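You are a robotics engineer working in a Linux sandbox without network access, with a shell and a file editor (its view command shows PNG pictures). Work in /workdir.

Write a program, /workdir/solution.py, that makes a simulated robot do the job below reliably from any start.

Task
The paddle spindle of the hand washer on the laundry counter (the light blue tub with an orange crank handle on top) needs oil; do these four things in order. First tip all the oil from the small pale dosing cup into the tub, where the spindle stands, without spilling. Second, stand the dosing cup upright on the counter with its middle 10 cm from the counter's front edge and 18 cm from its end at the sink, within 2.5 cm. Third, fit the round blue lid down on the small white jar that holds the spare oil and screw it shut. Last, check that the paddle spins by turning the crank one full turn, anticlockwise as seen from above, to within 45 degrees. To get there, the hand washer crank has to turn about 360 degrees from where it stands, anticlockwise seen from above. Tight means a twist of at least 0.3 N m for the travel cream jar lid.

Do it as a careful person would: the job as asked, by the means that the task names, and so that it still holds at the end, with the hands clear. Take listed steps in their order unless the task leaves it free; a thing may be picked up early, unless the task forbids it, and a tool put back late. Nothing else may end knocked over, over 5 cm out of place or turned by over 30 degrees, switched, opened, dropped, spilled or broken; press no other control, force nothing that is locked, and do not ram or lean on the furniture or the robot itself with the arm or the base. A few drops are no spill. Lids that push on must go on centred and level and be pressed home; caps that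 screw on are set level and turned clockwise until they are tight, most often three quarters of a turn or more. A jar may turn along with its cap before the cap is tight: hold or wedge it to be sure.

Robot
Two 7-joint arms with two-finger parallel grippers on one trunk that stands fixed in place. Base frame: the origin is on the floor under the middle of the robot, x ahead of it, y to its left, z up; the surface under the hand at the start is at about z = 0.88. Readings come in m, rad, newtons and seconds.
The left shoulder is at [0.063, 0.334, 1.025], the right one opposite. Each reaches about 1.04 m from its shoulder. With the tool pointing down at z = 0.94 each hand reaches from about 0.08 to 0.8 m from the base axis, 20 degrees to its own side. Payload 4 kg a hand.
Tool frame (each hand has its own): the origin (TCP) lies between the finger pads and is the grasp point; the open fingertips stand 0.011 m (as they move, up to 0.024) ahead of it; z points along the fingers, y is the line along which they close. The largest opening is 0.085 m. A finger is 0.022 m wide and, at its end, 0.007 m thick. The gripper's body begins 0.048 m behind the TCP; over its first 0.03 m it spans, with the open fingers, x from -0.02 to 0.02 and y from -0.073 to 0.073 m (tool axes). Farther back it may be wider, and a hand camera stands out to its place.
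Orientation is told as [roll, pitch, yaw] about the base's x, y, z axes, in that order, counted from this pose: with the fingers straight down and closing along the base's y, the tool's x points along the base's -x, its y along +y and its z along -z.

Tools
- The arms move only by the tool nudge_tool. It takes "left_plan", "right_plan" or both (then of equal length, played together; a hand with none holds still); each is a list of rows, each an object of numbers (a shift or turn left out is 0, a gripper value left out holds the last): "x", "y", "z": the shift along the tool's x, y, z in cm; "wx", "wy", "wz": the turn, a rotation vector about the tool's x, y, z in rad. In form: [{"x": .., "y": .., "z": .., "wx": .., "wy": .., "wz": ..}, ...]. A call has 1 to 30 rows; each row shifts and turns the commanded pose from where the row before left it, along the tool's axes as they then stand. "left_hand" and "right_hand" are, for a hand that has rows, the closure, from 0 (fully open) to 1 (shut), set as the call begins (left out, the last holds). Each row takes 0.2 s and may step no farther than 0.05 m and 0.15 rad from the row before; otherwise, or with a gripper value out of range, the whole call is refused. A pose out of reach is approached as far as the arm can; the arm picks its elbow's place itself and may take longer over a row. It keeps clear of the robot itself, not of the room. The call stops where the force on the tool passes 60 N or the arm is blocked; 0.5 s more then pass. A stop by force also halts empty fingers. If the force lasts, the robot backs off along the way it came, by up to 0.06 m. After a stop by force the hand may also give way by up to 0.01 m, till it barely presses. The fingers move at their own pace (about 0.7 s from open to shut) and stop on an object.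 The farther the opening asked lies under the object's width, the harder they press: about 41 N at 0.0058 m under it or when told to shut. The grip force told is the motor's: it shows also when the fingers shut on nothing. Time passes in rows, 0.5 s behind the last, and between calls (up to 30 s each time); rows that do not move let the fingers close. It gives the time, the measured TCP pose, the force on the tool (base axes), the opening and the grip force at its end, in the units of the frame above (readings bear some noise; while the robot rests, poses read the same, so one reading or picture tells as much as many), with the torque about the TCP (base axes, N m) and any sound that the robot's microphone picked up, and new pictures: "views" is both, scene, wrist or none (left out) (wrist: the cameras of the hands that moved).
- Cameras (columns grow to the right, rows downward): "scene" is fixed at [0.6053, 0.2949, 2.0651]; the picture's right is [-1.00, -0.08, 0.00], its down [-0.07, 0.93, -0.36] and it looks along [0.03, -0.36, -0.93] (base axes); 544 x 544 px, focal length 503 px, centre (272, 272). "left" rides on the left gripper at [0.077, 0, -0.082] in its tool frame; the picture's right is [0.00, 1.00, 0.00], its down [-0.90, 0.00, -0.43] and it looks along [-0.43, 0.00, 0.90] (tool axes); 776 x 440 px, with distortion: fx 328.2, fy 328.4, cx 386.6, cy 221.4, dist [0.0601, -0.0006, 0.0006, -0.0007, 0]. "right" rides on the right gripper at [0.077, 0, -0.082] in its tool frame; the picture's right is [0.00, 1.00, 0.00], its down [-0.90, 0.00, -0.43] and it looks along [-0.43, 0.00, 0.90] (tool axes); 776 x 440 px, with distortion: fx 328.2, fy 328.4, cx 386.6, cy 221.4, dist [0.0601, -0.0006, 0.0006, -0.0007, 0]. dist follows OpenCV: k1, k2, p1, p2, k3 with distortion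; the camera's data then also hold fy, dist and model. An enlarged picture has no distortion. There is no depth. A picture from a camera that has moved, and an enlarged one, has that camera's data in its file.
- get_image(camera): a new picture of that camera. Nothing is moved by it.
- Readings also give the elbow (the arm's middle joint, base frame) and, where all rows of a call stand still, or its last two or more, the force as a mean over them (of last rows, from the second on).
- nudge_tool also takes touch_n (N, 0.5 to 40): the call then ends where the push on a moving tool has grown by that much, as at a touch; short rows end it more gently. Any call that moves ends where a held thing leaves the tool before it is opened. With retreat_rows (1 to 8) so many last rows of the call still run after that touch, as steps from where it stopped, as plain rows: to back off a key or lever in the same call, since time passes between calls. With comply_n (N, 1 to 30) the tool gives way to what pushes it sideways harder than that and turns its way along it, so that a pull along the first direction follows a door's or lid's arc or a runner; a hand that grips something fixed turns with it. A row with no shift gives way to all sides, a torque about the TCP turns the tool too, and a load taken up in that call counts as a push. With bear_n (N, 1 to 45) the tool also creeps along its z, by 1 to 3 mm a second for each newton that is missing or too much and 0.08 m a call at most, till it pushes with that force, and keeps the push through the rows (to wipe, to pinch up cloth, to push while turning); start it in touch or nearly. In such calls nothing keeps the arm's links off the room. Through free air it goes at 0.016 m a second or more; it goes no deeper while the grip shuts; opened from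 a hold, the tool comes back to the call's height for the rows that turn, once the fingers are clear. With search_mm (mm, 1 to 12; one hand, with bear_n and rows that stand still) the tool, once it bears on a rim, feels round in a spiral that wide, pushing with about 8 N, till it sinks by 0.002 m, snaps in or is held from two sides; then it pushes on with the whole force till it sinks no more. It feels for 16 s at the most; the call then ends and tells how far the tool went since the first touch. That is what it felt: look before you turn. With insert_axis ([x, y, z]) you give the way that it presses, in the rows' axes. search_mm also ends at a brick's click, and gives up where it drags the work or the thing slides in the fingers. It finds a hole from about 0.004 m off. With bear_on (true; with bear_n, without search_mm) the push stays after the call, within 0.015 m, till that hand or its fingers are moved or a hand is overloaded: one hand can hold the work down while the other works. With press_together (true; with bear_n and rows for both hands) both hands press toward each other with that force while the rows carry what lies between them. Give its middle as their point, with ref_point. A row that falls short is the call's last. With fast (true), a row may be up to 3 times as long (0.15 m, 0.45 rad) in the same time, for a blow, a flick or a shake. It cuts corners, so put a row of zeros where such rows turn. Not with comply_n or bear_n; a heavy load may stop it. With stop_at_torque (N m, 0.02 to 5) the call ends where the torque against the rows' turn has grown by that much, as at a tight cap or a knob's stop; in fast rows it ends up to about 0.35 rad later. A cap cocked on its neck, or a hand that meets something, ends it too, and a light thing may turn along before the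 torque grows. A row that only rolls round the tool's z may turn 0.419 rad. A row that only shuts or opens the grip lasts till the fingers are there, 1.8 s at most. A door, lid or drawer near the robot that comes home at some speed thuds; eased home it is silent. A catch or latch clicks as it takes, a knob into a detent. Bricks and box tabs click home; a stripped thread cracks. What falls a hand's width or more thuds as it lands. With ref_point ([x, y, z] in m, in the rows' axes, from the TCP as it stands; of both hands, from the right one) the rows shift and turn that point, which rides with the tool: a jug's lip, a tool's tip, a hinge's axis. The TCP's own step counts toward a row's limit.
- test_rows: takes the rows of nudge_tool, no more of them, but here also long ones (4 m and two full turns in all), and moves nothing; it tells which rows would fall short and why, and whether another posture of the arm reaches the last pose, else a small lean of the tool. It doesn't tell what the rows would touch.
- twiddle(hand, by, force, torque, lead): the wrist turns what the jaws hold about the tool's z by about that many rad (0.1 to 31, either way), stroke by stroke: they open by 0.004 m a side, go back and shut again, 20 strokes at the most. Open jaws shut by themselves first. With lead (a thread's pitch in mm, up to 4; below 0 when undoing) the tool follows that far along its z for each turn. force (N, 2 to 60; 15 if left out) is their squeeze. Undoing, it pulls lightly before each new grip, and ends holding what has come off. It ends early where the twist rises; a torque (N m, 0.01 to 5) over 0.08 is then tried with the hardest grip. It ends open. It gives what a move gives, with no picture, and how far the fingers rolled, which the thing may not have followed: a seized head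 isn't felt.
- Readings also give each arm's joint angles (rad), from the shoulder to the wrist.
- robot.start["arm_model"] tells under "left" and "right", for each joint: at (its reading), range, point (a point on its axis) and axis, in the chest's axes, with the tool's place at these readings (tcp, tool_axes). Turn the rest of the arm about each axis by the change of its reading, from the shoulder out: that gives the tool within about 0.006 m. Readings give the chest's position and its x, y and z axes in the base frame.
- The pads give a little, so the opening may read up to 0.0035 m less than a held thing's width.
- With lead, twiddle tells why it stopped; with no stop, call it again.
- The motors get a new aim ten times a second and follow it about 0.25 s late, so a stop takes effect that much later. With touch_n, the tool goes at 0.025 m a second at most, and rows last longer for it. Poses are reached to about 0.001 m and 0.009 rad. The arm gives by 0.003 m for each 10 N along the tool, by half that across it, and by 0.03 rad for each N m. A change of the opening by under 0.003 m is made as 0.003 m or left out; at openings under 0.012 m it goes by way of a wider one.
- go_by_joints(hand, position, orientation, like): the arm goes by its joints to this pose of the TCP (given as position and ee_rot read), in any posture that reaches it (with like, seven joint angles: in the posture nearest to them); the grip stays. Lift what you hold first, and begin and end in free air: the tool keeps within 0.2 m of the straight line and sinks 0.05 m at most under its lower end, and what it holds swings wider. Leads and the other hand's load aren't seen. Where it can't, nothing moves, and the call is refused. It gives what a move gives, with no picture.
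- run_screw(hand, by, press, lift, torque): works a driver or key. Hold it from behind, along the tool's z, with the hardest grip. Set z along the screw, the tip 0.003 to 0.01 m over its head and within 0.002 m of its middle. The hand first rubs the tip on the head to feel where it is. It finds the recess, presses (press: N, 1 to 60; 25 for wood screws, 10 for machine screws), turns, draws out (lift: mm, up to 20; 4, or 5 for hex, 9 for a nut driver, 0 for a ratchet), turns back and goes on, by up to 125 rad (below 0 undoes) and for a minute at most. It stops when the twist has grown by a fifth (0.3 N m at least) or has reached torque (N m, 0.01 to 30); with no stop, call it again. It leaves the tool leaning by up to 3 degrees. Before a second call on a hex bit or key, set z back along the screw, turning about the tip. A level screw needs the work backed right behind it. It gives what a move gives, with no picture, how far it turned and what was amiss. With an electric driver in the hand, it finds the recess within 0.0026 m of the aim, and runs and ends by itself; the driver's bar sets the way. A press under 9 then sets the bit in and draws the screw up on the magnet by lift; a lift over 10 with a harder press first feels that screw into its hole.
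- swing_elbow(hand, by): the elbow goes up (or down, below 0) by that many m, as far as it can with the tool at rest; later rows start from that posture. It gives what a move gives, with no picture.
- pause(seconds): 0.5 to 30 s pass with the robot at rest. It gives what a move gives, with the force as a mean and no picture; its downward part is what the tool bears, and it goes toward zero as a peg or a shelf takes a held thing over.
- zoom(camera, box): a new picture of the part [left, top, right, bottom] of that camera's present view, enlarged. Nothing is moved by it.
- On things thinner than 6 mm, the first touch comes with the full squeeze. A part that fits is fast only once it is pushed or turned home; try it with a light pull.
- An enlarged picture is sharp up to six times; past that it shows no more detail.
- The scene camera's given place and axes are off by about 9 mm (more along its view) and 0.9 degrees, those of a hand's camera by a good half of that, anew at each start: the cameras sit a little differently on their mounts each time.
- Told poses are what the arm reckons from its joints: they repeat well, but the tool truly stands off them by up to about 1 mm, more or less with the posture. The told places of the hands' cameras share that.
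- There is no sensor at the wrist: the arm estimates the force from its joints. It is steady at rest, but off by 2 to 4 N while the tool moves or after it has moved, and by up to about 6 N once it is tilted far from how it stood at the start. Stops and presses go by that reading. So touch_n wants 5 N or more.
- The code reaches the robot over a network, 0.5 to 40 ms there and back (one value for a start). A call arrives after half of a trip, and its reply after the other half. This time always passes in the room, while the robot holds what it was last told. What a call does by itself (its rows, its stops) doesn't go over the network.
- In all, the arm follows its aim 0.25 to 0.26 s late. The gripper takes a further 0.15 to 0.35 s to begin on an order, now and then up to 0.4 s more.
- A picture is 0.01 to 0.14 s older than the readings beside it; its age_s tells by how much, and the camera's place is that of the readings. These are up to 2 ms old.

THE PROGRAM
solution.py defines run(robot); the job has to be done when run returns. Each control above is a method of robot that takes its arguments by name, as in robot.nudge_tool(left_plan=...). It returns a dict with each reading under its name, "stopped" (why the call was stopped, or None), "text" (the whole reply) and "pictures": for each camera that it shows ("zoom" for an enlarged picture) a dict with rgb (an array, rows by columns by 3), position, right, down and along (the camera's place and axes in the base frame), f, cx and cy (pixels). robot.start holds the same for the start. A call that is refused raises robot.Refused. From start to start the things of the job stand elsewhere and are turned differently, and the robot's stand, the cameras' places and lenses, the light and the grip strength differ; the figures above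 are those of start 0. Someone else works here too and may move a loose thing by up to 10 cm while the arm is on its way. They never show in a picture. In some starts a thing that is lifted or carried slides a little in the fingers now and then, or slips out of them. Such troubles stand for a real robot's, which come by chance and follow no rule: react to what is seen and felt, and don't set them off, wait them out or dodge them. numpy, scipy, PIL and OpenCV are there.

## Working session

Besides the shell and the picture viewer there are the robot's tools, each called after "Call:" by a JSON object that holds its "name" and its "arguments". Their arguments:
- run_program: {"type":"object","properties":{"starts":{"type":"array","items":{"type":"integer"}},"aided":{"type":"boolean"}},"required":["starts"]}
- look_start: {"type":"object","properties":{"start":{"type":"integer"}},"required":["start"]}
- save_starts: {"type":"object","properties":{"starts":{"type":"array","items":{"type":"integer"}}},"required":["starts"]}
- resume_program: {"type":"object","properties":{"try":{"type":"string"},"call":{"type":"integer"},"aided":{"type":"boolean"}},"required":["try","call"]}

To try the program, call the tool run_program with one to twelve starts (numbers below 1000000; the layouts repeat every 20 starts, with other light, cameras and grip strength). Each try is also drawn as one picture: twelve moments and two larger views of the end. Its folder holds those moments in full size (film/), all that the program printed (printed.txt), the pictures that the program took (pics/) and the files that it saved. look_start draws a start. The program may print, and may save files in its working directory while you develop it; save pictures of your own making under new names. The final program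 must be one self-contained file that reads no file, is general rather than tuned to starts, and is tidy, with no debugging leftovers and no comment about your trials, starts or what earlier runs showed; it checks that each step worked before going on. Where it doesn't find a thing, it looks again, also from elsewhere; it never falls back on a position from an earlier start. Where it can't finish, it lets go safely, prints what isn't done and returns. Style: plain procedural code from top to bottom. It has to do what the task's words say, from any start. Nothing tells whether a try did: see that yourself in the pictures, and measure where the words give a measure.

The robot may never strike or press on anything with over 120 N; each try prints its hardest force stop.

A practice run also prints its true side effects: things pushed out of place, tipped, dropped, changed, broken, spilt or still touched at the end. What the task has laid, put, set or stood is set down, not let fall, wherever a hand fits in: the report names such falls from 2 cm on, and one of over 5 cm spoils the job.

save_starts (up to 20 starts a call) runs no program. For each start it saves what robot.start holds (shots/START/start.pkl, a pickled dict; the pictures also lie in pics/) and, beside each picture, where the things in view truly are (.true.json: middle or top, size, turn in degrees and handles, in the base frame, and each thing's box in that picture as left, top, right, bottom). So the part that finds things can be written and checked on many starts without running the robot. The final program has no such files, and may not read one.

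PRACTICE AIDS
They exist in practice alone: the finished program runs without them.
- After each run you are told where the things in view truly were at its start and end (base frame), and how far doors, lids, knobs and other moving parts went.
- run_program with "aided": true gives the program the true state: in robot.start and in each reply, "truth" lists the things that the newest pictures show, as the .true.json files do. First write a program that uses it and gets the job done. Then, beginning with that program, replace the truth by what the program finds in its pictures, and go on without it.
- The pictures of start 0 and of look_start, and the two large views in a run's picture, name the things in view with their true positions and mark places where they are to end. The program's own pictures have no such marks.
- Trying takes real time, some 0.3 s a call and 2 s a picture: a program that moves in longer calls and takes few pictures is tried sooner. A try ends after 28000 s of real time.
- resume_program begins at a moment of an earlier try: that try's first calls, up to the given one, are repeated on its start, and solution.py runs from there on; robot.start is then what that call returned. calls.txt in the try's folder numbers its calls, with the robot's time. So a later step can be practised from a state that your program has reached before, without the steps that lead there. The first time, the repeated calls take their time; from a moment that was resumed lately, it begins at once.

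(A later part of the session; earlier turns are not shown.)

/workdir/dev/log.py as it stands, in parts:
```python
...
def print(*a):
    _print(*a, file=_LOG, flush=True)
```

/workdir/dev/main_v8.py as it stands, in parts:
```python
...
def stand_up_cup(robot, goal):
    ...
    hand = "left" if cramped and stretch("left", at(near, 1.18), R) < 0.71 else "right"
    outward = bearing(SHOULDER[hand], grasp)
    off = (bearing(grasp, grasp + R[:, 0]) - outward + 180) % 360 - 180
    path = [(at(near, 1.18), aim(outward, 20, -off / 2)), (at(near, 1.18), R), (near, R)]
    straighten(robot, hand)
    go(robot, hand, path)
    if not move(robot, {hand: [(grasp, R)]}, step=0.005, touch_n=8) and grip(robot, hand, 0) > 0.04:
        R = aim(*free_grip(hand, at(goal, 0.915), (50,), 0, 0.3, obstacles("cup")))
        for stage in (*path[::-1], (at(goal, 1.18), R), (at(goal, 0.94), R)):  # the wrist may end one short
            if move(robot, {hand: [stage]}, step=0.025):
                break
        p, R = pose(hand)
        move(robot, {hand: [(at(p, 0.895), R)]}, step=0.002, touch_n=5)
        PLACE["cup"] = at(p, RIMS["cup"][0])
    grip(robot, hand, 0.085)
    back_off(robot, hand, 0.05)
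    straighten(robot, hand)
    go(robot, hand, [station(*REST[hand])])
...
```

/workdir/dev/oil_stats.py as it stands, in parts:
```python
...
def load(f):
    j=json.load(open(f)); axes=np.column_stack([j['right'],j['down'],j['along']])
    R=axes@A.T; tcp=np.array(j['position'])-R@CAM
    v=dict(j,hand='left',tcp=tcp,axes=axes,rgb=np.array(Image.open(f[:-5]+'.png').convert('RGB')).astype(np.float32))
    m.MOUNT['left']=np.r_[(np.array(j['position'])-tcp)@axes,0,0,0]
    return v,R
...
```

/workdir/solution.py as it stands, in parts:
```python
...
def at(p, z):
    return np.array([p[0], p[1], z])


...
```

```bash
cd /workdir; cp dev/main_v7.py solution.py; d=$(ls -d runs/* | tail -1); echo $d; grep -E "stand_up_cup:8[3-4]|MOVED|Trace|Stuck" $d/log.txt | sed 's/ q \[/ [/; s/ M \[[^]]*\]//' | cut -c1-260 | tail -50
```

```text
runs/101_start243
   MOVED dosing cup [0.379, -0.189, 0.908] -> [0.417, -0.164, 1.196] 61
   MOVED dosing cup [0.417, -0.164, 1.196] -> [0.43, -0.156, 1.161] 61
   MOVED dosing cup [0.43, -0.156, 1.161] -> [0.415, -0.166, 0.928] 85
   MOVED dosing cup [0.415, -0.166, 0.928] -> [0.415, -0.165, 0.905] 85
30 stand_up_cup:831 r t182.3 [0.4483, -0.1459, 1.1784] [0.5,0.5,0.1,0.8,0.0,2.0,0.2] F [1.1, -0.4, 0.5] w 0.0853 0.0 {right: 20} right hand out of reach, approached as far as the arm can: row 12 (row 12: joint 6 at its end (1 is at the shoulder); short by 0.00
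31 stand_up_cup:831 r t184.8 [0.4489, -0.1464, 0.956] [0.6,0.8,0.1,1.1,0.0,1.8,0.2] F [1.5, -0.1, 0.2] w 0.0853 0.0 {right: 6} 
32 stand_up_cup:832 r t187.9 [0.4206, -0.165, 0.905] [0.6,0.8,0.1,1.3,0.0,1.6,0.2] F [2.2, 0.1, -0.4] w 0.0853 0.1 {right: 13, touch_n: 8} 
33 stand_up_cup:832 r t190.0 [0.4209, -0.1652, 0.9049] [0.6,0.8,0.1,1.3,0.0,1.6,0.2] F [2.0, -0.1, -0.6] w 0.0528 31.2 {right: 1, right_hand: 1.0} 
34 stand_up_cup:835 r t191.1 [0.4483, -0.1468, 0.9535] [0.6,0.8,0.1,1.1,0.0,1.8,0.2] F [1.1, -1.2, -0.8] w 0.0528 30.4 {right: 3} 
   MOVED dosing cup [0.418, -0.168, 0.905] -> [0.445, -0.15, 0.954] 85
35 stand_up_cup:835 r t193.2 [0.4487, -0.1451, 1.0364] [0.6,0.8,0.1,0.9,0.0,2.1,0.2] F [0.5, -1.0, -0.2] w 0.0528 30.9 {right: 10} right hand out of reach, approached as far as the arm can: row 4 (row 4: joint 6 at its end (1 is at the shoulder); short by 0.00
   MOVED dosing cup [0.445, -0.15, 0.954] -> [0.445, -0.148, 1.037] 85
36 stand_up_cup:835 r t195.3 [0.4471, -0.1464, 1.18] [0.5,0.0,0.1,1.5,-0.0,1.3,0.1] F [-0.5, -0.6, -2.3] w 0.0528 30.6 {right: 8} 
   MOVED dosing cup [0.445, -0.148, 1.037] -> [0.445, -0.148, 1.177] 30
37 stand_up_cup:835 r t198.0 [0.377, -0.19, 1.1798] [0.7,0.0,-0.5,1.8,0.9,1.6,-1.9] F [0.9, -1.7, -2.1] w 0.0528 30.8 {right: 10} 
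   MOVED dosing cup [0.445, -0.148, 1.177] -> [0.376, -0.189, 1.175] 0
38 stand_up_cup:835 r t200.7 [0.3753, -0.1904, 0.9401] [0.8,0.4,-0.5,2.3,1.1,1.2,-2.7] F [1.4, -1.6, -2.6] w 0.0528 30.2 {right: 10} 
   MOVED dosing cup [0.376, -0.189, 1.175] -> [0.375, -0.19, 0.936] 0
39 stand_up_cup:838 r t204.5 [0.3755, -0.191, 0.9121] [0.8,0.5,-0.5,2.3,1.2,1.2,-2.8] F [0.2, -3.6, -0.8] w 0.0528 30.9 {right: 23, touch_n: 5} stopped in row 17 (right hand): the force on the tool changed by as much as was asked; the commanded pose now lies o
   MOVED dosing cup [0.375, -0.19, 0.936] -> [0.375, -0.19, 0.908] 0
40 stand_up_cup:840 r t205.9 [0.3756, -0.191, 0.9122] [0.8,0.5,-0.5,2.3,1.2,1.2,-2.8] F [0.5, -3.4, -1.7] w 0.0853 0.2 {right: 1, right_hand: 0.0} 
41 stand_up_cup:841 r t207.0 [0.3438, -0.1684, 0.9441] [0.9,0.4,-0.5,2.2,1.0,1.3,-2.7] F [2.1, -0.8, -2.8] w 0.0853 0.1 {right: 3} 
44 stand_up_cup:843 r t214.9 [0.4504, -0.5004, 1.2503] [-0.8,0.2,0.2,1.4,-0.9,1.7,1.7] F [-0.2, -1.3, 0.0] w 0.0853 0.0 {right: 7} 
   MOVED dosing cup [0.374, -0.192, 0.908] -> [0.381, -0.197, 1.197] 68
   MOVED dosing cup [0.381, -0.197, 1.197] -> [0.384, -0.194, 0.931] 85
   MOVED dosing cup [0.384, -0.194, 0.931] -> [0.384, -0.194, 0.905] 85
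72 stand_up_cup:831 r t298.2 [0.3505, -0.1715, 0.9533] [0.6,0.2,-0.6,2.2,0.9,1.1,0.9] F [-0.3, -1.3, 0.3] w 0.0853 0.1 {right: 27} 
73 stand_up_cup:832 r t301.2 [0.3798, -0.1885, 0.9055] [0.6,0.3,-0.5,2.3,1.1,0.9,0.7] F [-0.2, -1.5, -1.5] w 0.0853 0.1 {right: 12, touch_n: 8} 
74 stand_up_cup:832 r t303.0 [0.3797, -0.1884, 0.9056] [0.6,0.3,-0.5,2.3,1.1,0.9,0.7] F [0.0, -2.0, -1.9] w 0.0533 30.9 {right: 1, right_hand: 1.0} 
75 stand_up_cup:835 r t304.2 [0.3498, -0.1702, 0.9536] [0.6,0.2,-0.6,2.2,0.9,1.1,0.9] F [2.3, -2.7, -2.1] w 0.0533 30.5 {right: 3} 
   MOVED dosing cup [0.385, -0.191, 0.905] -> [0.356, -0.173, 0.953] 85
76 stand_up_cup:835 r t307.5 [0.3517, -0.171, 1.1794] [0.5,-0.0,-0.5,1.6,0.6,1.5,1.5] F [1.4, -1.3, -1.3] w 0.0533 31.7 {right: 10} 
   MOVED dosing cup [0.356, -0.173, 0.953] -> [0.358, -0.174, 1.179] 85
77 stand_up_cup:835 r t310.0 [0.351, -0.17, 1.1802] [0.2,-0.2,-0.2,1.7,-0.0,1.3,1.0] F [0.2, -2.4, -1.3] w 0.0533 30.5 {right: 10} 
78 stand_up_cup:835 r t314.5 [0.3756, -0.1909, 1.1803] [-0.9,-0.7,-1.1,1.8,0.0,1.1,-0.9] F [2.3, 0.2, -1.3] w 0.0533 30.6 {right: 16} 
   MOVED dosing cup [0.353, -0.175, 1.176] -> [0.375, -0.191, 1.174] 1
79 stand_up_cup:835 r t319.6 [0.377, -0.1883, 0.9403] [-1.2,-0.6,-2.0,2.2,0.5,0.6,-1.9] F [1.0, -1.7, -3.1] w 0.0533 31.2 {right: 10} 
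   MOVED dosing cup [0.375, -0.191, 1.174] -> [0.377, -0.189, 0.934] 1
80 stand_up_cup:838 r t323.3 [0.3769, -0.1894, 0.9145] [-1.4,-0.6,-2.2,2.3,0.7,0.6,-2.2] F [1.2, -1.5, -1.6] w 0.0533 31.0 {right: 23, touch_n: 5} stopped in row 16 (right hand): the force on the tool changed by as much as was asked; the commanded pose now lie
   MOVED dosing cup [0.377, -0.189, 0.934] -> [0.377, -0.189, 0.908] 1
81 stand_up_cup:840 r t325.4 [0.3769, -0.1893, 0.9145] [-1.4,-0.6,-2.2,2.3,0.7,0.6,-2.2] F [1.6, -1.3, -2.0] w 0.0848 0.0 {right: 1, right_hand: 0.0} 
82 stand_up_cup:841 r t326.5 [0.3455, -0.1678, 0.9455] [-1.2,-0.5,-2.2,2.2,0.7,0.8,-2.2] F [-0.2, -2.1, -2.6] w 0.0848 0.0 {right: 3} 
85 stand_up_cup:843 r t340.8 [0.4502, -0.5001, 1.2508] [-0.8,0.2,0.2,1.4,-0.9,1.7,1.7] F [0.3, -1.0, -0.7] w 0.0848 0.1 {right: 7} 
```

```bash
cd /workdir; python - <<'E'
s=open('dev/main_v8.py').read()
old='''        for stage in (*path[::-1], (at(goal, 1.18), R), (at(goal, 0.94), R)):  # the wrist may end one short
'''
new='''        for stage in (*path[::-1], (at(goal, 1.18), R), (at(goal, 0.94), R)):  # a joint's limit may cut a stage short
'''
assert s.count(old)==1
s=s.replace(old,new)
open('dev/main_v8.py','w').write(s)
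print(max(map(len,s.split("\n"))), [l.strip() for l in s.split("\n") if "print(" in l or "open(" in l or "truth" in l])
E
python -m pyflakes dev/main_v8.py 2>&1 | head; cp dev/main_v8.py solution.py; python -c "import solution"; md5sum solution.py; diff dev/main_v7.py solution.py | grep -c '^[<>]'
```

```text
120 ['print(f"Once more: {slip}.")', 'print(f"Not put back: {trouble}.")', 'print(f"Done: {steps.pop(0)[0]}.")', 'print(f"Stopped: {trouble}. Not done: {\'; \'.join(name for name, _ in steps)}.")']
python3.13: No module named pyflakes
764b07ade7c03357bd3436cf31575483  solution.py
109
```

Call:
{"name": "run_program", "arguments": {"starts": [260,261,262,263,264,265,266,267,268,269], "aided": false}}

```text
start 260: the program ran to its end; ended at 291 s after 119 calls; force stops 0; side effects: none; picture: runs/102_start260/film.png
truly, at the start (base frame, m): dosing cup middle [0.375, -0.196, 0.908], turned -148.0 degrees; hand washer middle [0.714, -0.296, 0.98], turned 69.0 degrees; laundry counter top [0.478, 0.33, 0.88], turned -90.0 degrees; travel cream jar middle [0.38, 0.288, 0.903], turned 11.0 degrees; hand washer crank middle [0.739, -0.305, 1.028], turned to -0.0 degrees (shut 0.0, open 360.0); blue sock middle [0.478, 0.035, 0.883], its own corners [[0.527, 0.111, 0.883], [0.469, 0.134, 0.883], [0.4, -0.032, 0.883], [0.456, -0.079, 0.883]], 100% lying open; scouring sponge middle [0.45, -0.37, 0.896]
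truly, at the end (base frame, m): dosing cup middle [0.43, -0.237, 0.908], turned -141.0 degrees; hand washer middle [0.713, -0.296, 0.98], turned 70.0 degrees; laundry counter top [0.478, 0.33, 0.88], turned -90.0 degrees; travel cream jar middle [0.384, 0.289, 0.903], turned -6.0 degrees; hand washer crank middle [0.738, -0.305, 1.028], turned to 360.4 degrees (shut 0.0, open 360.0); green flannel middle [0.487, 0.503, 0.883], its own corners [[0.624, 0.361, 0.886], [0.631, 0.621, 0.888], [0.367, 0.635, 0.883], [0.359, 0.375, 0.883]], 100% lying open; travel cream jar lid middle [0.384, 0.289, 0.924], turned -168.0 degrees; red sock middle [0.586, 0.254, 0.883], its own corners [[0.607, 0.342, 0.883], [0.544, 0.344, 0.883], [0.536, 0.165, 0.883], [0.605, 0.139, 0.883]], 100% lying open; canvas shoe middle [0.75, 0.43, 0.943], turned 98.0 degrees; mould remover spray trigger middle [0.917, -0.05, 1.105], turned to -0.0 degrees (shut 0.0, open 20.0); washing powder tub middle [0.44, 0.78, 0.924], turned -90.0 degrees
truly, parts that move: hand washer crank turns from 0 (shut) to 360 (open) degrees: -0 at the start, -0 to 360.4 on the way, 360.4 at the end; right laundry counter door turns from 0 (shut) to 100 (open) degrees: 0 at the start, 0 to 0 on the way, 0 at the end; top middle laundry counter drawer slides from 0 (shut) to 380 (open) mm: 0 at the start, 0 to 0 on the way, 0 at the end; mould remover spray trigger turns from 0 (shut) to 20 (open) degrees: -0 at the start, -0 to -0 on the way, -0 at the end; hot tap turns from 0 (shut) to 85 (open) degrees: 0 at the start, 0 to 0 on the way, 0 at the end; tap spout turns from 0 (shut) to 60 (open) degrees: 0 at the start, 0 to 0 on the way, 0 at the end
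Done: pour the oil into the tub.
Done: stand the cup at its place.
Done: screw the lid on the jar.
Done: turn the crank once.

start 261: the program ran to its end; ended at 285 s after 119 calls; force stops 0; side effects: none; picture: runs/102_start261/film.png
truly, at the start (base frame, m): dosing cup middle [0.399, -0.189, 0.908], turned -79.0 degrees; hand washer middle [0.618, -0.17, 0.98], turned -90.0 degrees; laundry counter top [0.378, 0.38, 0.88], turned -90.0 degrees; travel cream jar middle [0.269, 0.353, 0.903], turned 125.0 degrees; hand washer crank middle [0.591, -0.17, 1.028], turned to -0.0 degrees (shut 0.0, open 360.0); blue sock middle [0.378, 0.085, 0.883], its own corners [[0.427, 0.161, 0.883], [0.369, 0.184, 0.883], [0.3, 0.018, 0.883], [0.356, -0.029, 0.883]], 100% lying open; scouring sponge middle [0.35, -0.32, 0.896]; travel cream jar lid middle [0.53, 0.06, 0.886], turned 90.0 degrees; red sock middle [0.486, 0.304, 0.883], its own corners [[0.507, 0.392, 0.883], [0.444, 0.394, 0.883], [0.436, 0.215, 0.883], [0.505, 0.189, 0.883]], 100% lying open; laundry soap bar middle [0.61, 0.17, 0.893], turned 90.0 degrees
truly, at the end (base frame, m): dosing cup middle [0.331, -0.186, 0.908], turned -139.0 degrees; hand washer middle [0.616, -0.17, 0.98], turned -90.0 degrees; laundry counter top [0.378, 0.38, 0.88], turned -90.0 degrees; travel cream jar middle [0.272, 0.351, 0.903], turned 116.0 degrees; hand washer crank middle [0.59, -0.17, 1.028], turned to 358.9 degrees (shut 0.0, open 360.0); canvas shoe middle [0.65, 0.48, 0.943], turned 98.0 degrees; red sock middle [0.486, 0.304, 0.883], its own corners [[0.507, 0.392, 0.883], [0.444, 0.394, 0.883], [0.436, 0.215, 0.883], [0.505, 0.189, 0.883]], 100% lying open; green flannel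 middle [0.387, 0.553, 0.883], its own corners [[0.524, 0.411, 0.886], [0.531, 0.671, 0.888], [0.267, 0.685, 0.883], [0.259, 0.425, 0.883]], 100% lying open; travel cream jar lid middle [0.272, 0.351, 0.924], turned -154.0 degrees; laundry soap bar middle [0.61, 0.17, 0.893], turned 90.0 degrees; mould remover spray trigger middle [0.817, 0.0, 1.105], turned to -0.0 degrees (shut 0.0, open 20.0); scrubbing brush middle [0.73, 0.167, 0.922], turned 95.0 degrees; mould remover spray middle [0.78, 0.0, 1.015], turned -180.0 degrees
truly, parts that move: hand washer crank turns from 0 (shut) to 360 (open) degrees: -0 at the start, -0 to 358.9 on the way, 358.9 at the end; tap spout turns from 0 (shut) to 60 (open) degrees: 0 at the start, 0 to 0 on the way, 0 at the end; right laundry counter door turns from 0 (shut) to 100 (open) degrees: 0 at the start, 0 to 0 on the way, 0 at the end; top middle laundry counter drawer slides from 0 (shut) to 380 (open) mm: 0 at the start, 0 to 0 on the way, 0 at the end; mould remover spray trigger turns from 0 (shut) to 20 (open) degrees: -0 at the start, -0 to -0 on the way, -0 at the end
Done: pour the oil into the tub.
Done: stand the cup at its place.
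Done: screw the lid on the jar.
Done: turn the crank once.

start 262: the program ran to its end; ended at 294 s after 119 calls; force stops 0; side effects: none; picture: runs/102_start262/film.png
truly, at the start (base frame, m): dosing cup middle [0.27, 0.146, 0.908], turned -26.0 degrees; hand washer middle [0.609, -0.237, 0.98], turned -80.0 degrees; laundry counter top [0.378, 0.38, 0.88], turned -90.0 degrees; travel cream jar middle [0.286, 0.26, 0.903], turned -67.0 degrees; hand washer crank middle [0.582, -0.241, 1.028], turned to -0.0 degrees (shut 0.0, open 360.0); blue sock middle [0.378, 0.085, 0.883], its own corners [[0.428, 0.161, 0.883], [0.369, 0.184, 0.883], [0.3, 0.018, 0.883], [0.356, -0.029, 0.883]], 100% lying open; scouring sponge middle [0.35, -0.32, 0.896]; travel cream jar lid middle [0.53, 0.06, 0.886], turned 90.0 degrees; red sock middle [0.486, 0.304, 0.883], its own corners [[0.507, 0.392, 0.883], [0.444, 0.394, 0.883], [0.436, 0.214, 0.883], [0.505, 0.189, 0.883]], 100% lying open; laundry soap bar middle [0.61, 0.17, 0.893], turned 90.0 degrees
truly, at the end (base frame, m): dosing cup middle [0.329, -0.188, 0.908], turned -167.0 degrees; hand washer middle [0.609, -0.233, 0.98], turned -80.0 degrees; laundry counter top [0.378, 0.38, 0.88], turned -90.0 degrees; travel cream jar middle [0.289, 0.258, 0.903], turned -90.0 degrees; hand washer crank middle [0.583, -0.238, 1.028], turned to 363.0 degrees (shut 0.0, open 360.0); canvas shoe middle [0.65, 0.48, 0.943], turned 98.0 degrees; red sock middle [0.486, 0.304, 0.883], its own corners [[0.507, 0.392, 0.883], [0.444, 0.394, 0.883], [0.436, 0.214, 0.883], [0.505, 0.189, 0.883]], 100% lying open; green flannel middle [0.387, 0.553, 0.883], its own corners [[0.525, 0.411, 0.886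], [0.531, 0.67, 0.888], [0.267, 0.684, 0.883], [0.259, 0.424, 0.883]], 100% lying open; travel cream jar lid middle [0.289, 0.258, 0.924], turned 169.0 degrees; laundry soap bar middle [0.61, 0.17, 0.893], turned 90.0 degrees; scrubbing brush middle [0.73, 0.167, 0.922], turned 95.0 degrees; mould remover spray trigger middle [0.817, 0.0, 1.105], turned to -0.0 degrees (shut 0.0, open 20.0); scouring sponge middle [0.35, -0.32, 0.896]
truly, parts that move: hand washer crank turns from 0 (shut) to 360 (open) degrees: -0 at the start, -0 to 363 on the way, 363 at the end; mould remover spray trigger turns from 0 (shut) to 20 (open) degrees: -0 at the start, -0 to -0 on the way, -0 at the end; tap spout turns from 0 (shut) to 60 (open) degrees: 0 at the start, 0 to 0 on the way, 0 at the end; top middle laundry counter drawer slides from 0 (shut) to 380 (open) mm: 0 at the start, 0 to 0 on the way, 0 at the end
Done: pour the oil into the tub.
Done: stand the cup at its place.
Done: screw the lid on the jar.
Done: turn the crank once.

start 263: the program ran to its end; ended at 283 s after 118 calls; force stops 0; side effects: none; picture: runs/102_start263/film.png
truly, at the start (base frame, m): dosing cup middle [0.309, -0.059, 0.908], turned 78.0 degrees; hand washer middle [0.636, -0.228, 0.98], turned 83.0 degrees; laundry counter top [0.428, 0.38, 0.88], turned -90.0 degrees; travel cream jar middle [0.352, 0.262, 0.903], turned -123.0 degrees; hand washer crank middle [0.662, -0.231, 1.028], turned to -0.0 degrees (shut 0.0, open 360.0); blue sock middle [0.428, 0.085, 0.883], its own corners [[0.477, 0.161, 0.883], [0.419, 0.184, 0.883], [0.35, 0.018, 0.883], [0.406, -0.029, 0.883]], 100% lying open; scouring sponge middle [0.4, -0.32, 0.896]; travel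 cream jar lid middle [0.58, 0.06, 0.886], turned 90.0 degrees; red sock middle [0.536, 0.304, 0.883], its own corners [[0.557, 0.392, 0.883], [0.494, 0.394, 0.883], [0.486, 0.215, 0.883], [0.555, 0.189, 0.883]], 100% lying open
truly, at the end (base frame, m): dosing cup middle [0.38, -0.187, 0.908], turned 95.0 degrees; hand washer middle [0.634, -0.229, 0.98], turned 83.0 degrees; laundry counter top [0.428, 0.38, 0.88], turned -90.0 degrees; travel cream jar middle [0.357, 0.261, 0.903], turned -130.0 degrees; hand washer crank middle [0.661, -0.231, 1.028], turned to 361.2 degrees (shut 0.0, open 360.0); red sock middle [0.536, 0.304, 0.883], its own corners [[0.557, 0.392, 0.883], [0.494, 0.394, 0.883], [0.486, 0.215, 0.883], [0.555, 0.189, 0.883]], 100% lying open; green flannel middle [0.437, 0.553, 0.883], its own corners [[0.574, 0.411, 0.886], [0.581, 0.671, 0.888], [0.317, 0.685, 0.883], [0.309, 0.425, 0.883]], 100% lying open; travel cream jar lid middle [0.357, 0.261, 0.924], turned -160.0 degrees; canvas shoe middle [0.7, 0.48, 0.943], turned 98.0 degrees; laundry soap bar middle [0.66, 0.17, 0.893], turned 90.0 degrees; mould remover spray trigger middle [0.867, 0.0, 1.105], turned to -0.0 degrees (shut 0.0, open 20.0); blue sock middle [0.428, 0.085, 0.883], its own corners [[0.477, 0.161, 0.883], [0.419, 0.184, 0.883], [0.35, 0.018, 0.883], [0.406, -0.029, 0.883]], 100% lying open; scouring sponge middle [0.4, -0.32, 0.896]
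truly, parts that move: hand washer crank turns from 0 (shut) to 360 (open) degrees: -0 at the start, -0.2 to 361.2 on the way, 361.2 at the end; tap spout turns from 0 (shut) to 60 (open) degrees: 0 at the start, 0 to 0 on the way, 0 at the end; right laundry counter door turns from 0 (shut) to 100 (open) degrees: 0 at the start, 0 to 0 on the way, 0 at the end; mould remover spray trigger turns from 0 (shut) to 20 (open) degrees: -0 at the start, -0 to -0 on the way, -0 at the end; hot tap turns from 0 (shut) to 85 (open) degrees: 0 at the start, 0 to 0 on the way, 0 at the end
Done: pour the oil into the tub.
Done: stand the cup at its place.
Done: screw the lid on the jar.
Done: turn the crank once.

start 264: the program ran to its end; ended at 287 s after 118 calls; force stops 0; side effects: none; picture: runs/102_start264/film.png
truly, at the start (base frame, m): dosing cup middle [0.42, 0.136, 0.908], turned -113.0 degrees; hand washer middle [0.683, -0.242, 0.98], turned -180.0 degrees; laundry counter top [0.478, 0.38, 0.88], turned -90.0 degrees; travel cream jar middle [0.39, 0.346, 0.903], turned 146.0 degrees; hand washer crank middle [0.683, -0.216, 1.028], turned to -0.0 degrees (shut 0.0, open 360.0); scouring sponge middle [0.45, -0.32, 0.896]; blue sock middle [0.478, 0.085, 0.883], its own corners [[0.527, 0.161, 0.883], [0.469, 0.184, 0.883], [0.4, 0.018, 0.883], [0.456, -0.029, 0.883]], 100% lying open
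truly, at the end (base frame, m): dosing cup middle [0.428, -0.188, 0.908], turned -114.0 degrees; hand washer middle [0.68, -0.244, 0.98], turned -178.0 degrees; laundry counter top [0.478, 0.38, 0.88], turned -90.0 degrees; hand washer crank middle [0.68, -0.217, 1.028], turned to 355.5 degrees (shut 0.0, open 360.0); travel cream jar lid middle [0.392, 0.347, 0.924], turned -148.0 degrees; green flannel middle [0.487, 0.553, 0.883], its own corners [[0.624, 0.411, 0.886], [0.631, 0.671, 0.888], [0.367, 0.685, 0.883], [0.359, 0.425, 0.883]], 100% lying open; red sock middle [0.586, 0.304, 0.883], its own corners [[0.607, 0.392, 0.883], [0.544, 0.394, 0.883], [0.536, 0.215, 0.883], [0.605, 0.189, 0.883]], 100% lying open; canvas shoe middle [0.75, 0.48, 0.943], turned 98.0 degrees; laundry soap bar middle [0.71, 0.17, 0.893], turned 90.0 degrees; blue sock middle [0.478, 0.085, 0.883], its own corners [[0.527, 0.161, 0.883], [0.469, 0.184, 0.883], [0.4, 0.018, 0.883], [0.456, -0.029, 0.883]], 100% lying open; scouring sponge middle [0.45, -0.32, 0.896]
truly, parts that move: hand washer crank turns from 0 (shut) to 360 (open) degrees: -0 at the start, -0.1 to 355.5 on the way, 355.5 at the end; tap spout turns from 0 (shut) to 60 (open) degrees: 0 at the start, 0 to 0 on the way, 0 at the end; top middle laundry counter drawer slides from 0 (shut) to 380 (open) mm: 0 at the start, 0 to 0 on the way, 0 at the end; mould remover spray trigger turns from 0 (shut) to 20 (open) degrees: -0 at the start, -0 to -0 on the way, -0 at the end; hot tap turns from 0 (shut) to 85 (open) degrees: 0 at the start, 0 to 0 on the way, 0 at the end
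Done: pour the oil into the tub.
Done: stand the cup at its place.
Done: screw the lid on the jar.
Done: turn the crank once.

start 265: the program ran to its end; ended at 294 s after 118 calls; force stops 0; side effects: none; picture: runs/102_start265/film.png
truly, at the start (base frame, m): dosing cup middle [0.446, -0.186, 0.908], turned 148.0 degrees; hand washer middle [0.681, -0.194, 0.98], turned -7.0 degrees; laundry counter top [0.428, 0.38, 0.88], turned -90.0 degrees; travel cream jar middle [0.329, 0.25, 0.903], turned 108.0 degrees; hand washer crank middle [0.678, -0.221, 1.028], turned to 0.0 degrees (shut 0.0, open 360.0); blue sock middle [0.428, 0.085, 0.883], its own corners [[0.478, 0.161, 0.883], [0.419, 0.184, 0.883], [0.35, 0.018, 0.883], [0.406, -0.029, 0.883]], 100% lying open; scouring sponge middle [0.4, -0.32, 0.896]; travel cream jar lid middle [0.58, 0.06, 0.886], turned 90.0 degrees
truly, at the end (base frame, m): dosing cup middle [0.381, -0.188, 0.908], turned 142.0 degrees; hand washer middle [0.682, -0.193, 0.98], turned -6.0 degrees; laundry counter top [0.428, 0.38, 0.88], turned -90.0 degrees; travel cream jar middle [0.331, 0.25, 0.903], turned 85.0 degrees; hand washer crank middle [0.679, -0.219, 1.028], turned to 358.5 degrees (shut 0.0, open 360.0); red sock middle [0.536, 0.304, 0.883], its own corners [[0.557, 0.392, 0.883], [0.494, 0.394, 0.883], [0.486, 0.214, 0.883], [0.555, 0.189, 0.883]], 100% lying open; green flannel middle [0.437, 0.553, 0.883], its own corners [[0.575, 0.411, 0.886], [0.581, 0.67, 0.888], [0.317, 0.684, 0.883], [0.309, 0.424, 0.883]], 100% lying open; canvas shoe middle [0.7, 0.48, 0.943], turned 98.0 degrees; travel cream jar lid middle [0.331, 0.25, 0.924], turned 168.0 degrees; mould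 remover spray trigger middle [0.867, 0.0, 1.105], turned to -0.0 degrees (shut 0.0, open 20.0); laundry soap bar middle [0.66, 0.17, 0.893], turned 90.0 degrees; blue sock middle [0.428, 0.085, 0.883], its own corners [[0.478, 0.161, 0.883], [0.419, 0.184, 0.883], [0.35, 0.018, 0.883], [0.406, -0.029, 0.883]], 100% lying open; mould remover spray middle [0.83, 0.0, 1.015], turned -180.0 degrees
truly, parts that move: hand washer crank turns from 0 (shut) to 360 (open) degrees: 0 at the start, 0 to 358.5 on the way, 358.5 at the end; tap spout turns from 0 (shut) to 60 (open) degrees: 0 at the start, 0 to 0 on the way, 0 at the end; mould remover spray trigger turns from 0 (shut) to 20 (open) degrees: -0 at the start, -0 to -0 on the way, -0 at the end; top middle laundry counter drawer slides from 0 (shut) to 380 (open) mm: 0 at the start, 0 to 0 on the way, 0 at the end
Done: pour the oil into the tub.
Done: stand the cup at its place.
Done: screw the lid on the jar.
Done: turn the crank once.

start 266: the program ran to its end; ended at 292 s after 120 calls; force stops 0; side effects: none; picture: runs/102_start266/film.png
truly, at the start (base frame, m): dosing cup middle [0.368, -0.151, 0.908], turned -80.0 degrees; hand washer middle [0.705, -0.257, 0.98], turned -180.0 degrees; laundry counter top [0.478, 0.38, 0.88], turned -90.0 degrees; travel cream jar middle [0.353, 0.098, 0.903], turned 85.0 degrees; hand washer crank middle [0.705, -0.23, 1.028], turned to -0.0 degrees (shut 0.0, open 360.0); blue sock middle [0.478, 0.085, 0.883], its own corners [[0.528, 0.161, 0.883], [0.469, 0.184, 0.883], [0.4, 0.018, 0.883], [0.456, -0.029, 0.883]], 100% lying open; scouring sponge middle [0.45, -0.32, 0.896]
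truly, at the end (base frame, m): dosing cup middle [0.428, -0.189, 0.908], turned -74.0 degrees; hand washer middle [0.709, -0.255, 0.98], turned -178.0 degrees; laundry counter top [0.478, 0.38, 0.88], turned -90.0 degrees; travel cream jar middle [0.352, 0.091, 0.903], turned 64.0 degrees; hand washer crank middle [0.708, -0.228, 1.028], turned to 361.1 degrees (shut 0.0, open 360.0); green flannel middle [0.487, 0.553, 0.883], its own corners [[0.625, 0.411, 0.886], [0.631, 0.67, 0.888], [0.367, 0.684, 0.883], [0.359, 0.424, 0.883]], 100% lying open; red sock middle [0.586, 0.304, 0.883], its own corners [[0.607, 0.392, 0.883], [0.544, 0.394, 0.883], [0.536, 0.214, 0.883], [0.605, 0.189, 0.883]], 100% lying open; canvas shoe middle [0.75, 0.48, 0.943], turned 98.0 degrees; laundry soap bar middle [0.71, 0.17, 0.893], turned 90.0 degrees; travel cream jar lid middle [0.352, 0.091, 0.924], turned 146.0 degrees; mould remover spray trigger middle [0.917, 0.0, 1.105], turned to -0.0 degrees (shut 0.0, open 20.0); blue sock middle [0.478, 0.085, 0.883], its own corners [[0.528, 0.161, 0.883], [0.469, 0.184, 0.883], [0.4, 0.018, 0.883], [0.456, -0.029, 0.883]], 100% lying open; scouring sponge middle [0.45, -0.32, 0.896]
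truly, parts that move: hand washer crank turns from 0 (shut) to 360 (open) degrees: -0 at the start, -0.4 to 361.1 on the way, 361.1 at the end; tap spout turns from 0 (shut) to 60 (open) degrees: 0 at the start, 0 to 0 on the way, 0 at the end; right laundry counter door turns from 0 (shut) to 100 (open) degrees: 0 at the start, 0 to 0 on the way, 0 at the end; mould remover spray trigger turns from 0 (shut) to 20 (open) degrees: -0 at the start, -0 to -0 on the way, -0 at the end; top middle laundry counter drawer slides from 0 (shut) to 380 (open) mm: 0 at the start, 0 to 0 on the way, 0 at the end; hot tap turns from 0 (shut) to 85 (open) degrees: 0 at the start, 0 to 0 on the way, 0 at the end
Done: pour the oil into the tub.
Done: stand the cup at its place.
Done: screw the lid on the jar.
Done: turn the crank once.

start 267: the program ran to its end; ended at 307 s after 126 calls; force stops 0; side effects: none; picture: runs/102_start267/film.png
truly, at the start (base frame, m): dosing cup middle [0.491, -0.119, 0.908], turned 177.0 degrees; hand washer middle [0.72, -0.252, 0.98], turned -14.0 degrees; laundry counter top [0.428, 0.38, 0.88], turned -90.0 degrees; travel cream jar middle [0.378, 0.352, 0.903], turned -77.0 degrees; hand washer crank middle [0.713, -0.278, 1.028], turned to -0.0 degrees (shut 0.0, open 360.0); blue sock middle [0.428, 0.085, 0.883], its own corners [[0.477, 0.161, 0.883], [0.419, 0.184, 0.883], [0.35, 0.018, 0.883], [0.406, -0.029, 0.883]], 100% lying open; scouring sponge middle [0.4, -0.32, 0.896]; travel cream jar lid middle [0.58, 0.06, 0.886], turned 90.0 degrees
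truly, at the end (base frame, m): dosing cup middle [0.38, -0.188, 0.908], turned 105.0 degrees; hand washer middle [0.667, -0.218, 0.98], turned -11.0 degrees; laundry counter top [0.428, 0.38, 0.88], turned -90.0 degrees; travel cream jar middle [0.38, 0.352, 0.903], turned -88.0 degrees; hand washer crank middle [0.661, -0.244, 1.028], turned to 358.6 degrees (shut 0.0, open 360.0); travel cream jar lid middle [0.38, 0.352, 0.924], turned -160.0 degrees; red sock middle [0.536, 0.304, 0.883], its own corners [[0.557, 0.392, 0.883], [0.494, 0.394, 0.883], [0.486, 0.215, 0.883], [0.555, 0.189, 0.883]], 100% lying open; green flannel middle [0.437, 0.553, 0.883], its own corners [[0.574, 0.411, 0.886], [0.581, 0.671, 0.888], [0.317, 0.685, 0.883], [0.309, 0.425, 0.883]], 100% lying open; canvas shoe middle [0.7, 0.48, 0.943], turned 98.0 degrees; laundry soap bar middle [0.66, 0.17, 0.893], turned 90.0 degrees; mould remover spray trigger middle [0.867, 0.0, 1.105], turned to -0.0 degrees (shut 0.0, open 20.0); blue sock middle [0.428, 0.085, 0.883], its own corners [[0.477, 0.161, 0.883], [0.419, 0.184, 0.883], [0.35, 0.018, 0.883], [0.406, -0.029, 0.883]], 100% lying open
truly, parts that move: hand washer crank turns from 0 (shut) to 360 (open) degrees: -0 at the start, -0 to 358.6 on the way, 358.6 at the end; tap spout turns from 0 (shut) to 60 (open) degrees: 0 at the start, 0 to 0 on the way, 0 at the end; mould remover spray trigger turns from 0 (shut) to 20 (open) degrees: -0 at the start, -0 to -0 on the way, -0 at the end; hot tap turns from 0 (shut) to 85 (open) degrees: 0 at the start, 0 to 0 on the way, 0 at the end
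Done: pour the oil into the tub.
Done: stand the cup at its place.
Done: screw the lid on the jar.
Done: turn the crank once.

start 268: the program ran to its end; ended at 335 s after 137 calls; force stops 0; side effects: none; picture: runs/102_start268/film.png
truly, at the start (base frame, m): dosing cup middle [0.498, 0.119, 0.911], turned 109.0 degrees; hand washer middle [0.655, -0.18, 0.98], turned -29.0 degrees; laundry counter top [0.428, 0.43, 0.88], turned -90.0 degrees; travel cream jar middle [0.423, 0.375, 0.903], turned -86.0 degrees; hand washer crank middle [0.642, -0.203, 1.028], turned to 0.0 degrees (shut 0.0, open 360.0); blue sock middle [0.429, 0.136, 0.883], its own corners [[0.477, 0.21, 0.883], [0.419, 0.235, 0.883], [0.354, 0.065, 0.883], [0.414, 0.022, 0.883]], 100% lying open; scouring sponge middle [0.4, -0.27, 0.896]; travel cream jar lid middle [0.58, 0.11, 0.886], turned 90.0 degrees
truly, at the end (base frame, m): dosing cup middle [0.38, -0.139, 0.908], turned 130.0 degrees; hand washer middle [0.652, -0.179, 0.98], turned -29.0 degrees; laundry counter top [0.428, 0.43, 0.88], turned -90.0 degrees; travel cream jar middle [0.425, 0.375, 0.903], turned -97.0 degrees; hand washer crank middle [0.638, -0.202, 1.028], turned to 358.3 degrees (shut 0.0, open 360.0); travel cream jar lid middle [0.425, 0.375, 0.924], turned -162.0 degrees; red sock middle [0.536, 0.354, 0.883], its own corners [[0.557, 0.442, 0.883], [0.494, 0.444, 0.883], [0.486, 0.264, 0.883], [0.555, 0.239, 0.883]], 100% lying open; canvas shoe middle [0.7, 0.53, 0.943], turned 98.0 degrees; green flannel middle [0.437, 0.603, 0.883], its own corners [[0.575, 0.461, 0.886], [0.581, 0.72, 0.888], [0.317, 0.734, 0.883], [0.309, 0.474, 0.883]], 100% lying open; laundry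 soap bar middle [0.66, 0.22, 0.893], turned 90.0 degrees; blue sock middle [0.442, 0.132, 0.883], its own corners [[0.475, 0.21, 0.883], [0.414, 0.227, 0.883], [0.387, 0.048, 0.883], [0.456, 0.021, 0.883]], 100% lying open; mould remover spray trigger middle [0.867, 0.05, 1.105], turned to -0.0 degrees (shut 0.0, open 20.0); scrubbing brush middle [0.78, 0.217, 0.922], turned 95.0 degrees; scouring sponge middle [0.4, -0.27, 0.896]
truly, parts that move: hand washer crank turns from 0 (shut) to 360 (open) degrees: 0 at the start, 0 to 358.3 on the way, 358.3 at the end; tap spout turns from 0 (shut) to 60 (open) degrees: 0 at the start, 0 to 0 on the way, 0 at the end; mould remover spray trigger turns from 0 (shut) to 20 (open) degrees: -0 at the start, -0 to -0 on the way, -0 at the end
Done: pour the oil into the tub.
Done: stand the cup at its place.
Done: screw the lid on the jar.
Done: turn the crank once.

start 269: the program ran to its end; ended at 343 s after 141 calls; force stops 0; side effects: none; picture: runs/102_start269/film.png
truly, at the start (base frame, m): dosing cup middle [0.502, 0.068, 0.911], turned -159.0 degrees; hand washer middle [0.636, -0.259, 0.98], turned 92.0 degrees; laundry counter top [0.428, 0.38, 0.88], turned -90.0 degrees; travel cream jar middle [0.392, 0.233, 0.903], turned 114.0 degrees; hand washer crank middle [0.663, -0.258, 1.028], turned to -0.0 degrees (shut 0.0, open 360.0); blue sock middle [0.429, 0.084, 0.883], its own corners [[0.479, 0.158, 0.883], [0.42, 0.182, 0.883], [0.352, 0.019, 0.883], [0.409, -0.028, 0.883]], 100% lying open; scouring sponge middle [0.4, -0.32, 0.896]; travel cream jar lid middle [0.58, 0.06, 0.886], turned 90.0 degrees
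truly, at the end (base frame, m): dosing cup middle [0.38, -0.199, 0.908], turned -133.0 degrees; hand washer middle [0.636, -0.259, 0.98], turned 93.0 degrees; laundry counter top [0.428, 0.38, 0.88], turned -90.0 degrees; travel cream jar middle [0.393, 0.232, 0.903], turned 106.0 degrees; hand washer crank middle [0.662, -0.258, 1.028], turned to 359.3 degrees (shut 0.0, open 360.0); red sock middle [0.536, 0.304, 0.883], its own corners [[0.557, 0.392, 0.883], [0.494, 0.394, 0.883], [0.486, 0.214, 0.883], [0.555, 0.189, 0.883]], 100% lying open; green flannel middle [0.437, 0.553, 0.883], its own corners [[0.575, 0.411, 0.886], [0.581, 0.67, 0.888], [0.317, 0.684, 0.883], [0.309, 0.424, 0.883]], 100% lying open; travel cream jar lid middle [0.393, 0.232, 0.924], turned -177.0 degrees; canvas shoe middle [0.7, 0.48, 0.943], turned 98.0 degrees; laundry soap bar middle [0.66, 0.17, 0.893], turned 90.0 degrees; scouring sponge middle [0.4, -0.32, 0.896]; blue sock middle [0.439, 0.081, 0.883], its own corners [[0.482, 0.156, 0.883], [0.423, 0.178, 0.883], [0.368, 0.011, 0.883], [0.428, -0.033, 0.883]], 100% lying open
truly, parts that move: hand washer crank turns from 0 (shut) to 360 (open) degrees: -0 at the start, -0 to 359.3 on the way, 359.3 at the end; tap spout turns from 0 (shut) to 60 (open) degrees: 0 at the start, 0 to 0 on the way, 0 at the end; right laundry counter door turns from 0 (shut) to 100 (open) degrees: 0 at the start, 0 to 0 on the way, 0 at the end; hot tap turns from 0 (shut) to 85 (open) degrees: 0 at the start, 0 to 0 on the way, 0 at the end
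Done: pour the oil into the tub.
Done: stand the cup at its place.
Done: screw the lid on the jar.
Done: turn the crank once.
```

```bash
cd /workdir; cp dev/main_v8.py dev/main.py; md5sum solution.py dev/main.py; cat dev/check_end2.py | head -40; ls runs/102_start267 runs/102_start267/film; ls runs/102_start267/pics | tr '\n' ' '
```

```text
764b07ade7c03357bd3436cf31575483  solution.py
764b07ade7c03357bd3436cf31575483  dev/main.py
import glob, json, os, sys
from PIL import Image, ImageDraw
starts=[202,205,213,201,216,217]
W=Image.new('RGB',(6*260,3*260))
for c,s in enumerate(starts):
    d,=glob.glob(f'runs/07[12]_start{s}')
    rows=[(f,json.load(open(f))) for f in sorted(glob.glob(d+'/pics/*_left.json'))][6:]
    k=max(i for i,(f,j) in enumerate(rows) if j['position'][2]>1.28)
    for r,(i,box) in enumerate(((1,(267,150,507,390)),(k,(267,150,507,390)),(k+1,(307,220,467,380)))):
        f=rows[i][0]
        im=Image.open(f[:-5]+'.png').convert('RGB').crop(box).resize((260,260))
        ImageDraw.Draw(im).text((3,3),d[-3:]+' '+os.path.basename(f)[:3],fill=(255,0,0))
        W.paste(im,(c*260,r*260))
W.save('dev/cups_cmp.png')
runs/102_start267:
calls.txt
film
film.png
pics
printed.txt
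solution.py

runs/102_start267/film:
00_0s.png
01_30s.png
02_49s.png
03_67s.png
04_87s.png
05_110s.png
06_126s.png
07_150s.png
08_179s.png
09_215s.png
10_259s.png
11_307s.png
000_left.json 000_left.png 000_right.json 000_right.png 000_scene.json 000_scene.png 002_left.json 002_left.png 002_right.json 002_right.png 005_left.json 005_left.png 005_right.json 005_right.png 007_left.json 007_left.png 007_right.json 007_right.png 010_left.json 010_left.png 010_right.json 010_right.png 012_left.json 012_left.png 012_right.json 012_right.png 022_right.json 022_right.png 026_right.json 026_right.png 032_right.json 032_right.png 034_left.json 034_left.png 039_left.json 039_left.png 043_right.json 043_right.png 047_right.json 047_right.png 059_left.json 059_left.png 065_left.json 065_left.png 073_right.json 073_right.png 074_left.json 074_left.png 078_left.json 078_left.png 082_left.json 082_left.png 096_left.json 096_left.png 122_right.json 122_right.png 129_right.json 129_right.png 157_right.json 157_right.png 
```

View /workdir/runs/102_start267/film.png

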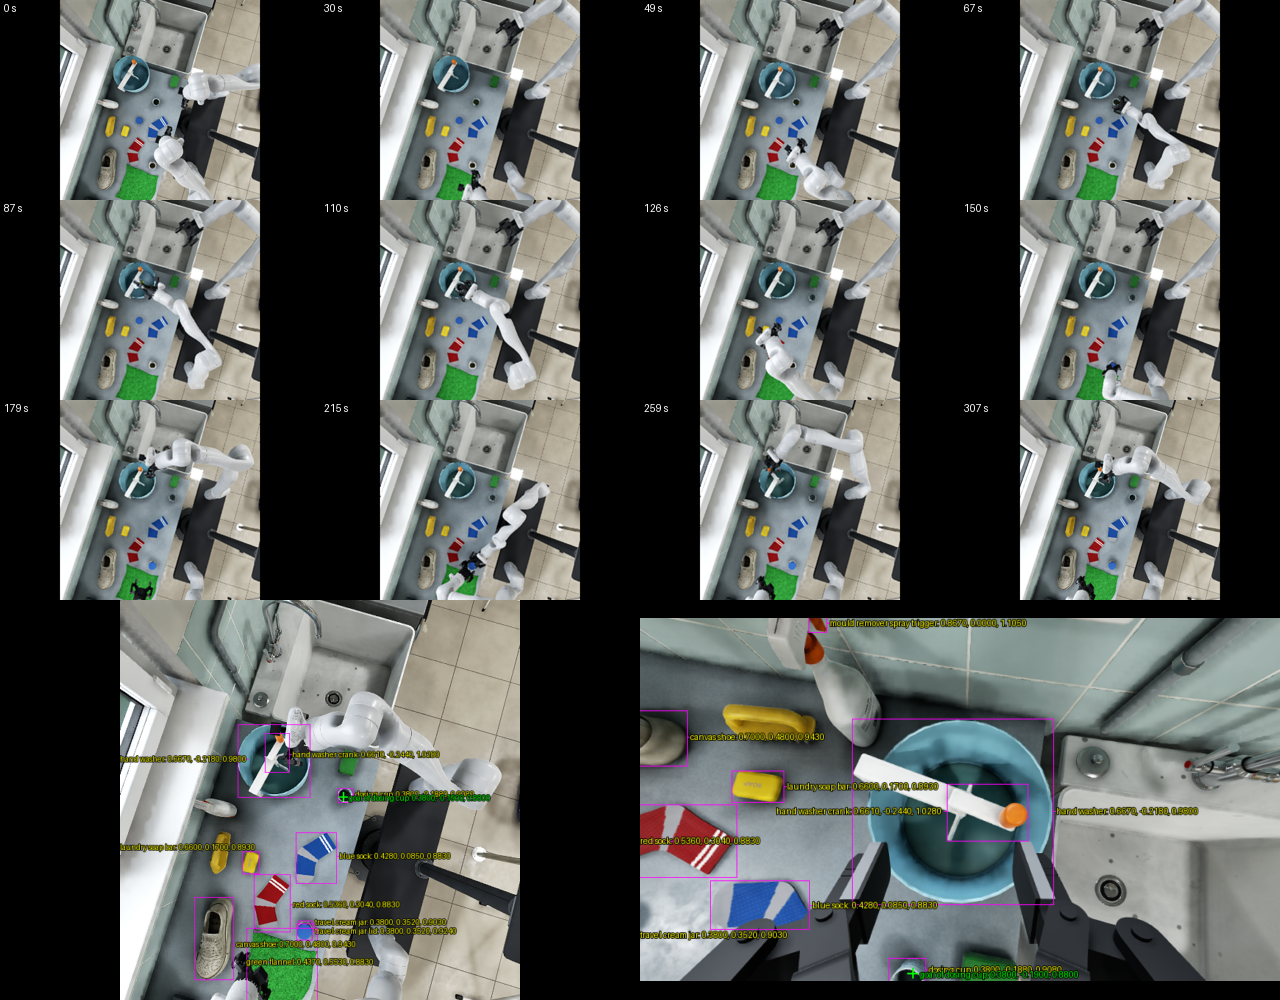

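```bash
cd /workdir; python - <<'E'
import glob, json, os
from PIL import Image, ImageDraw
W=Image.new('RGB',(5*250,4*250))
for n,s in enumerate(range(260,270)):
    d=f'runs/102_start{s}'
    rows=[(f,json.load(open(f))) for f in sorted(glob.glob(d+'/pics/*_left.json'))][6:]
    k=max(i for i,(f,j) in enumerate(rows) if j['position'][2]>1.28)
    for r,i in enumerate((k-1,k)):
        f=rows[i][0]
        im=Image.open(f[:-5]+'.png').convert('RGB').crop((267,150,507,390)).resize((250,250))
        ImageDraw.Draw(im).text((3,3),f"{s} {'before' if r==0 else 'after'}",fill=(255,0,0))
        W.paste(im,((n%5)*250,(2*(n//5)+r)*250))
W.save('dev/cups_last.png')
E
cmp solution.py runs/102_start269/solution.py && echo same
```

```text
same
```

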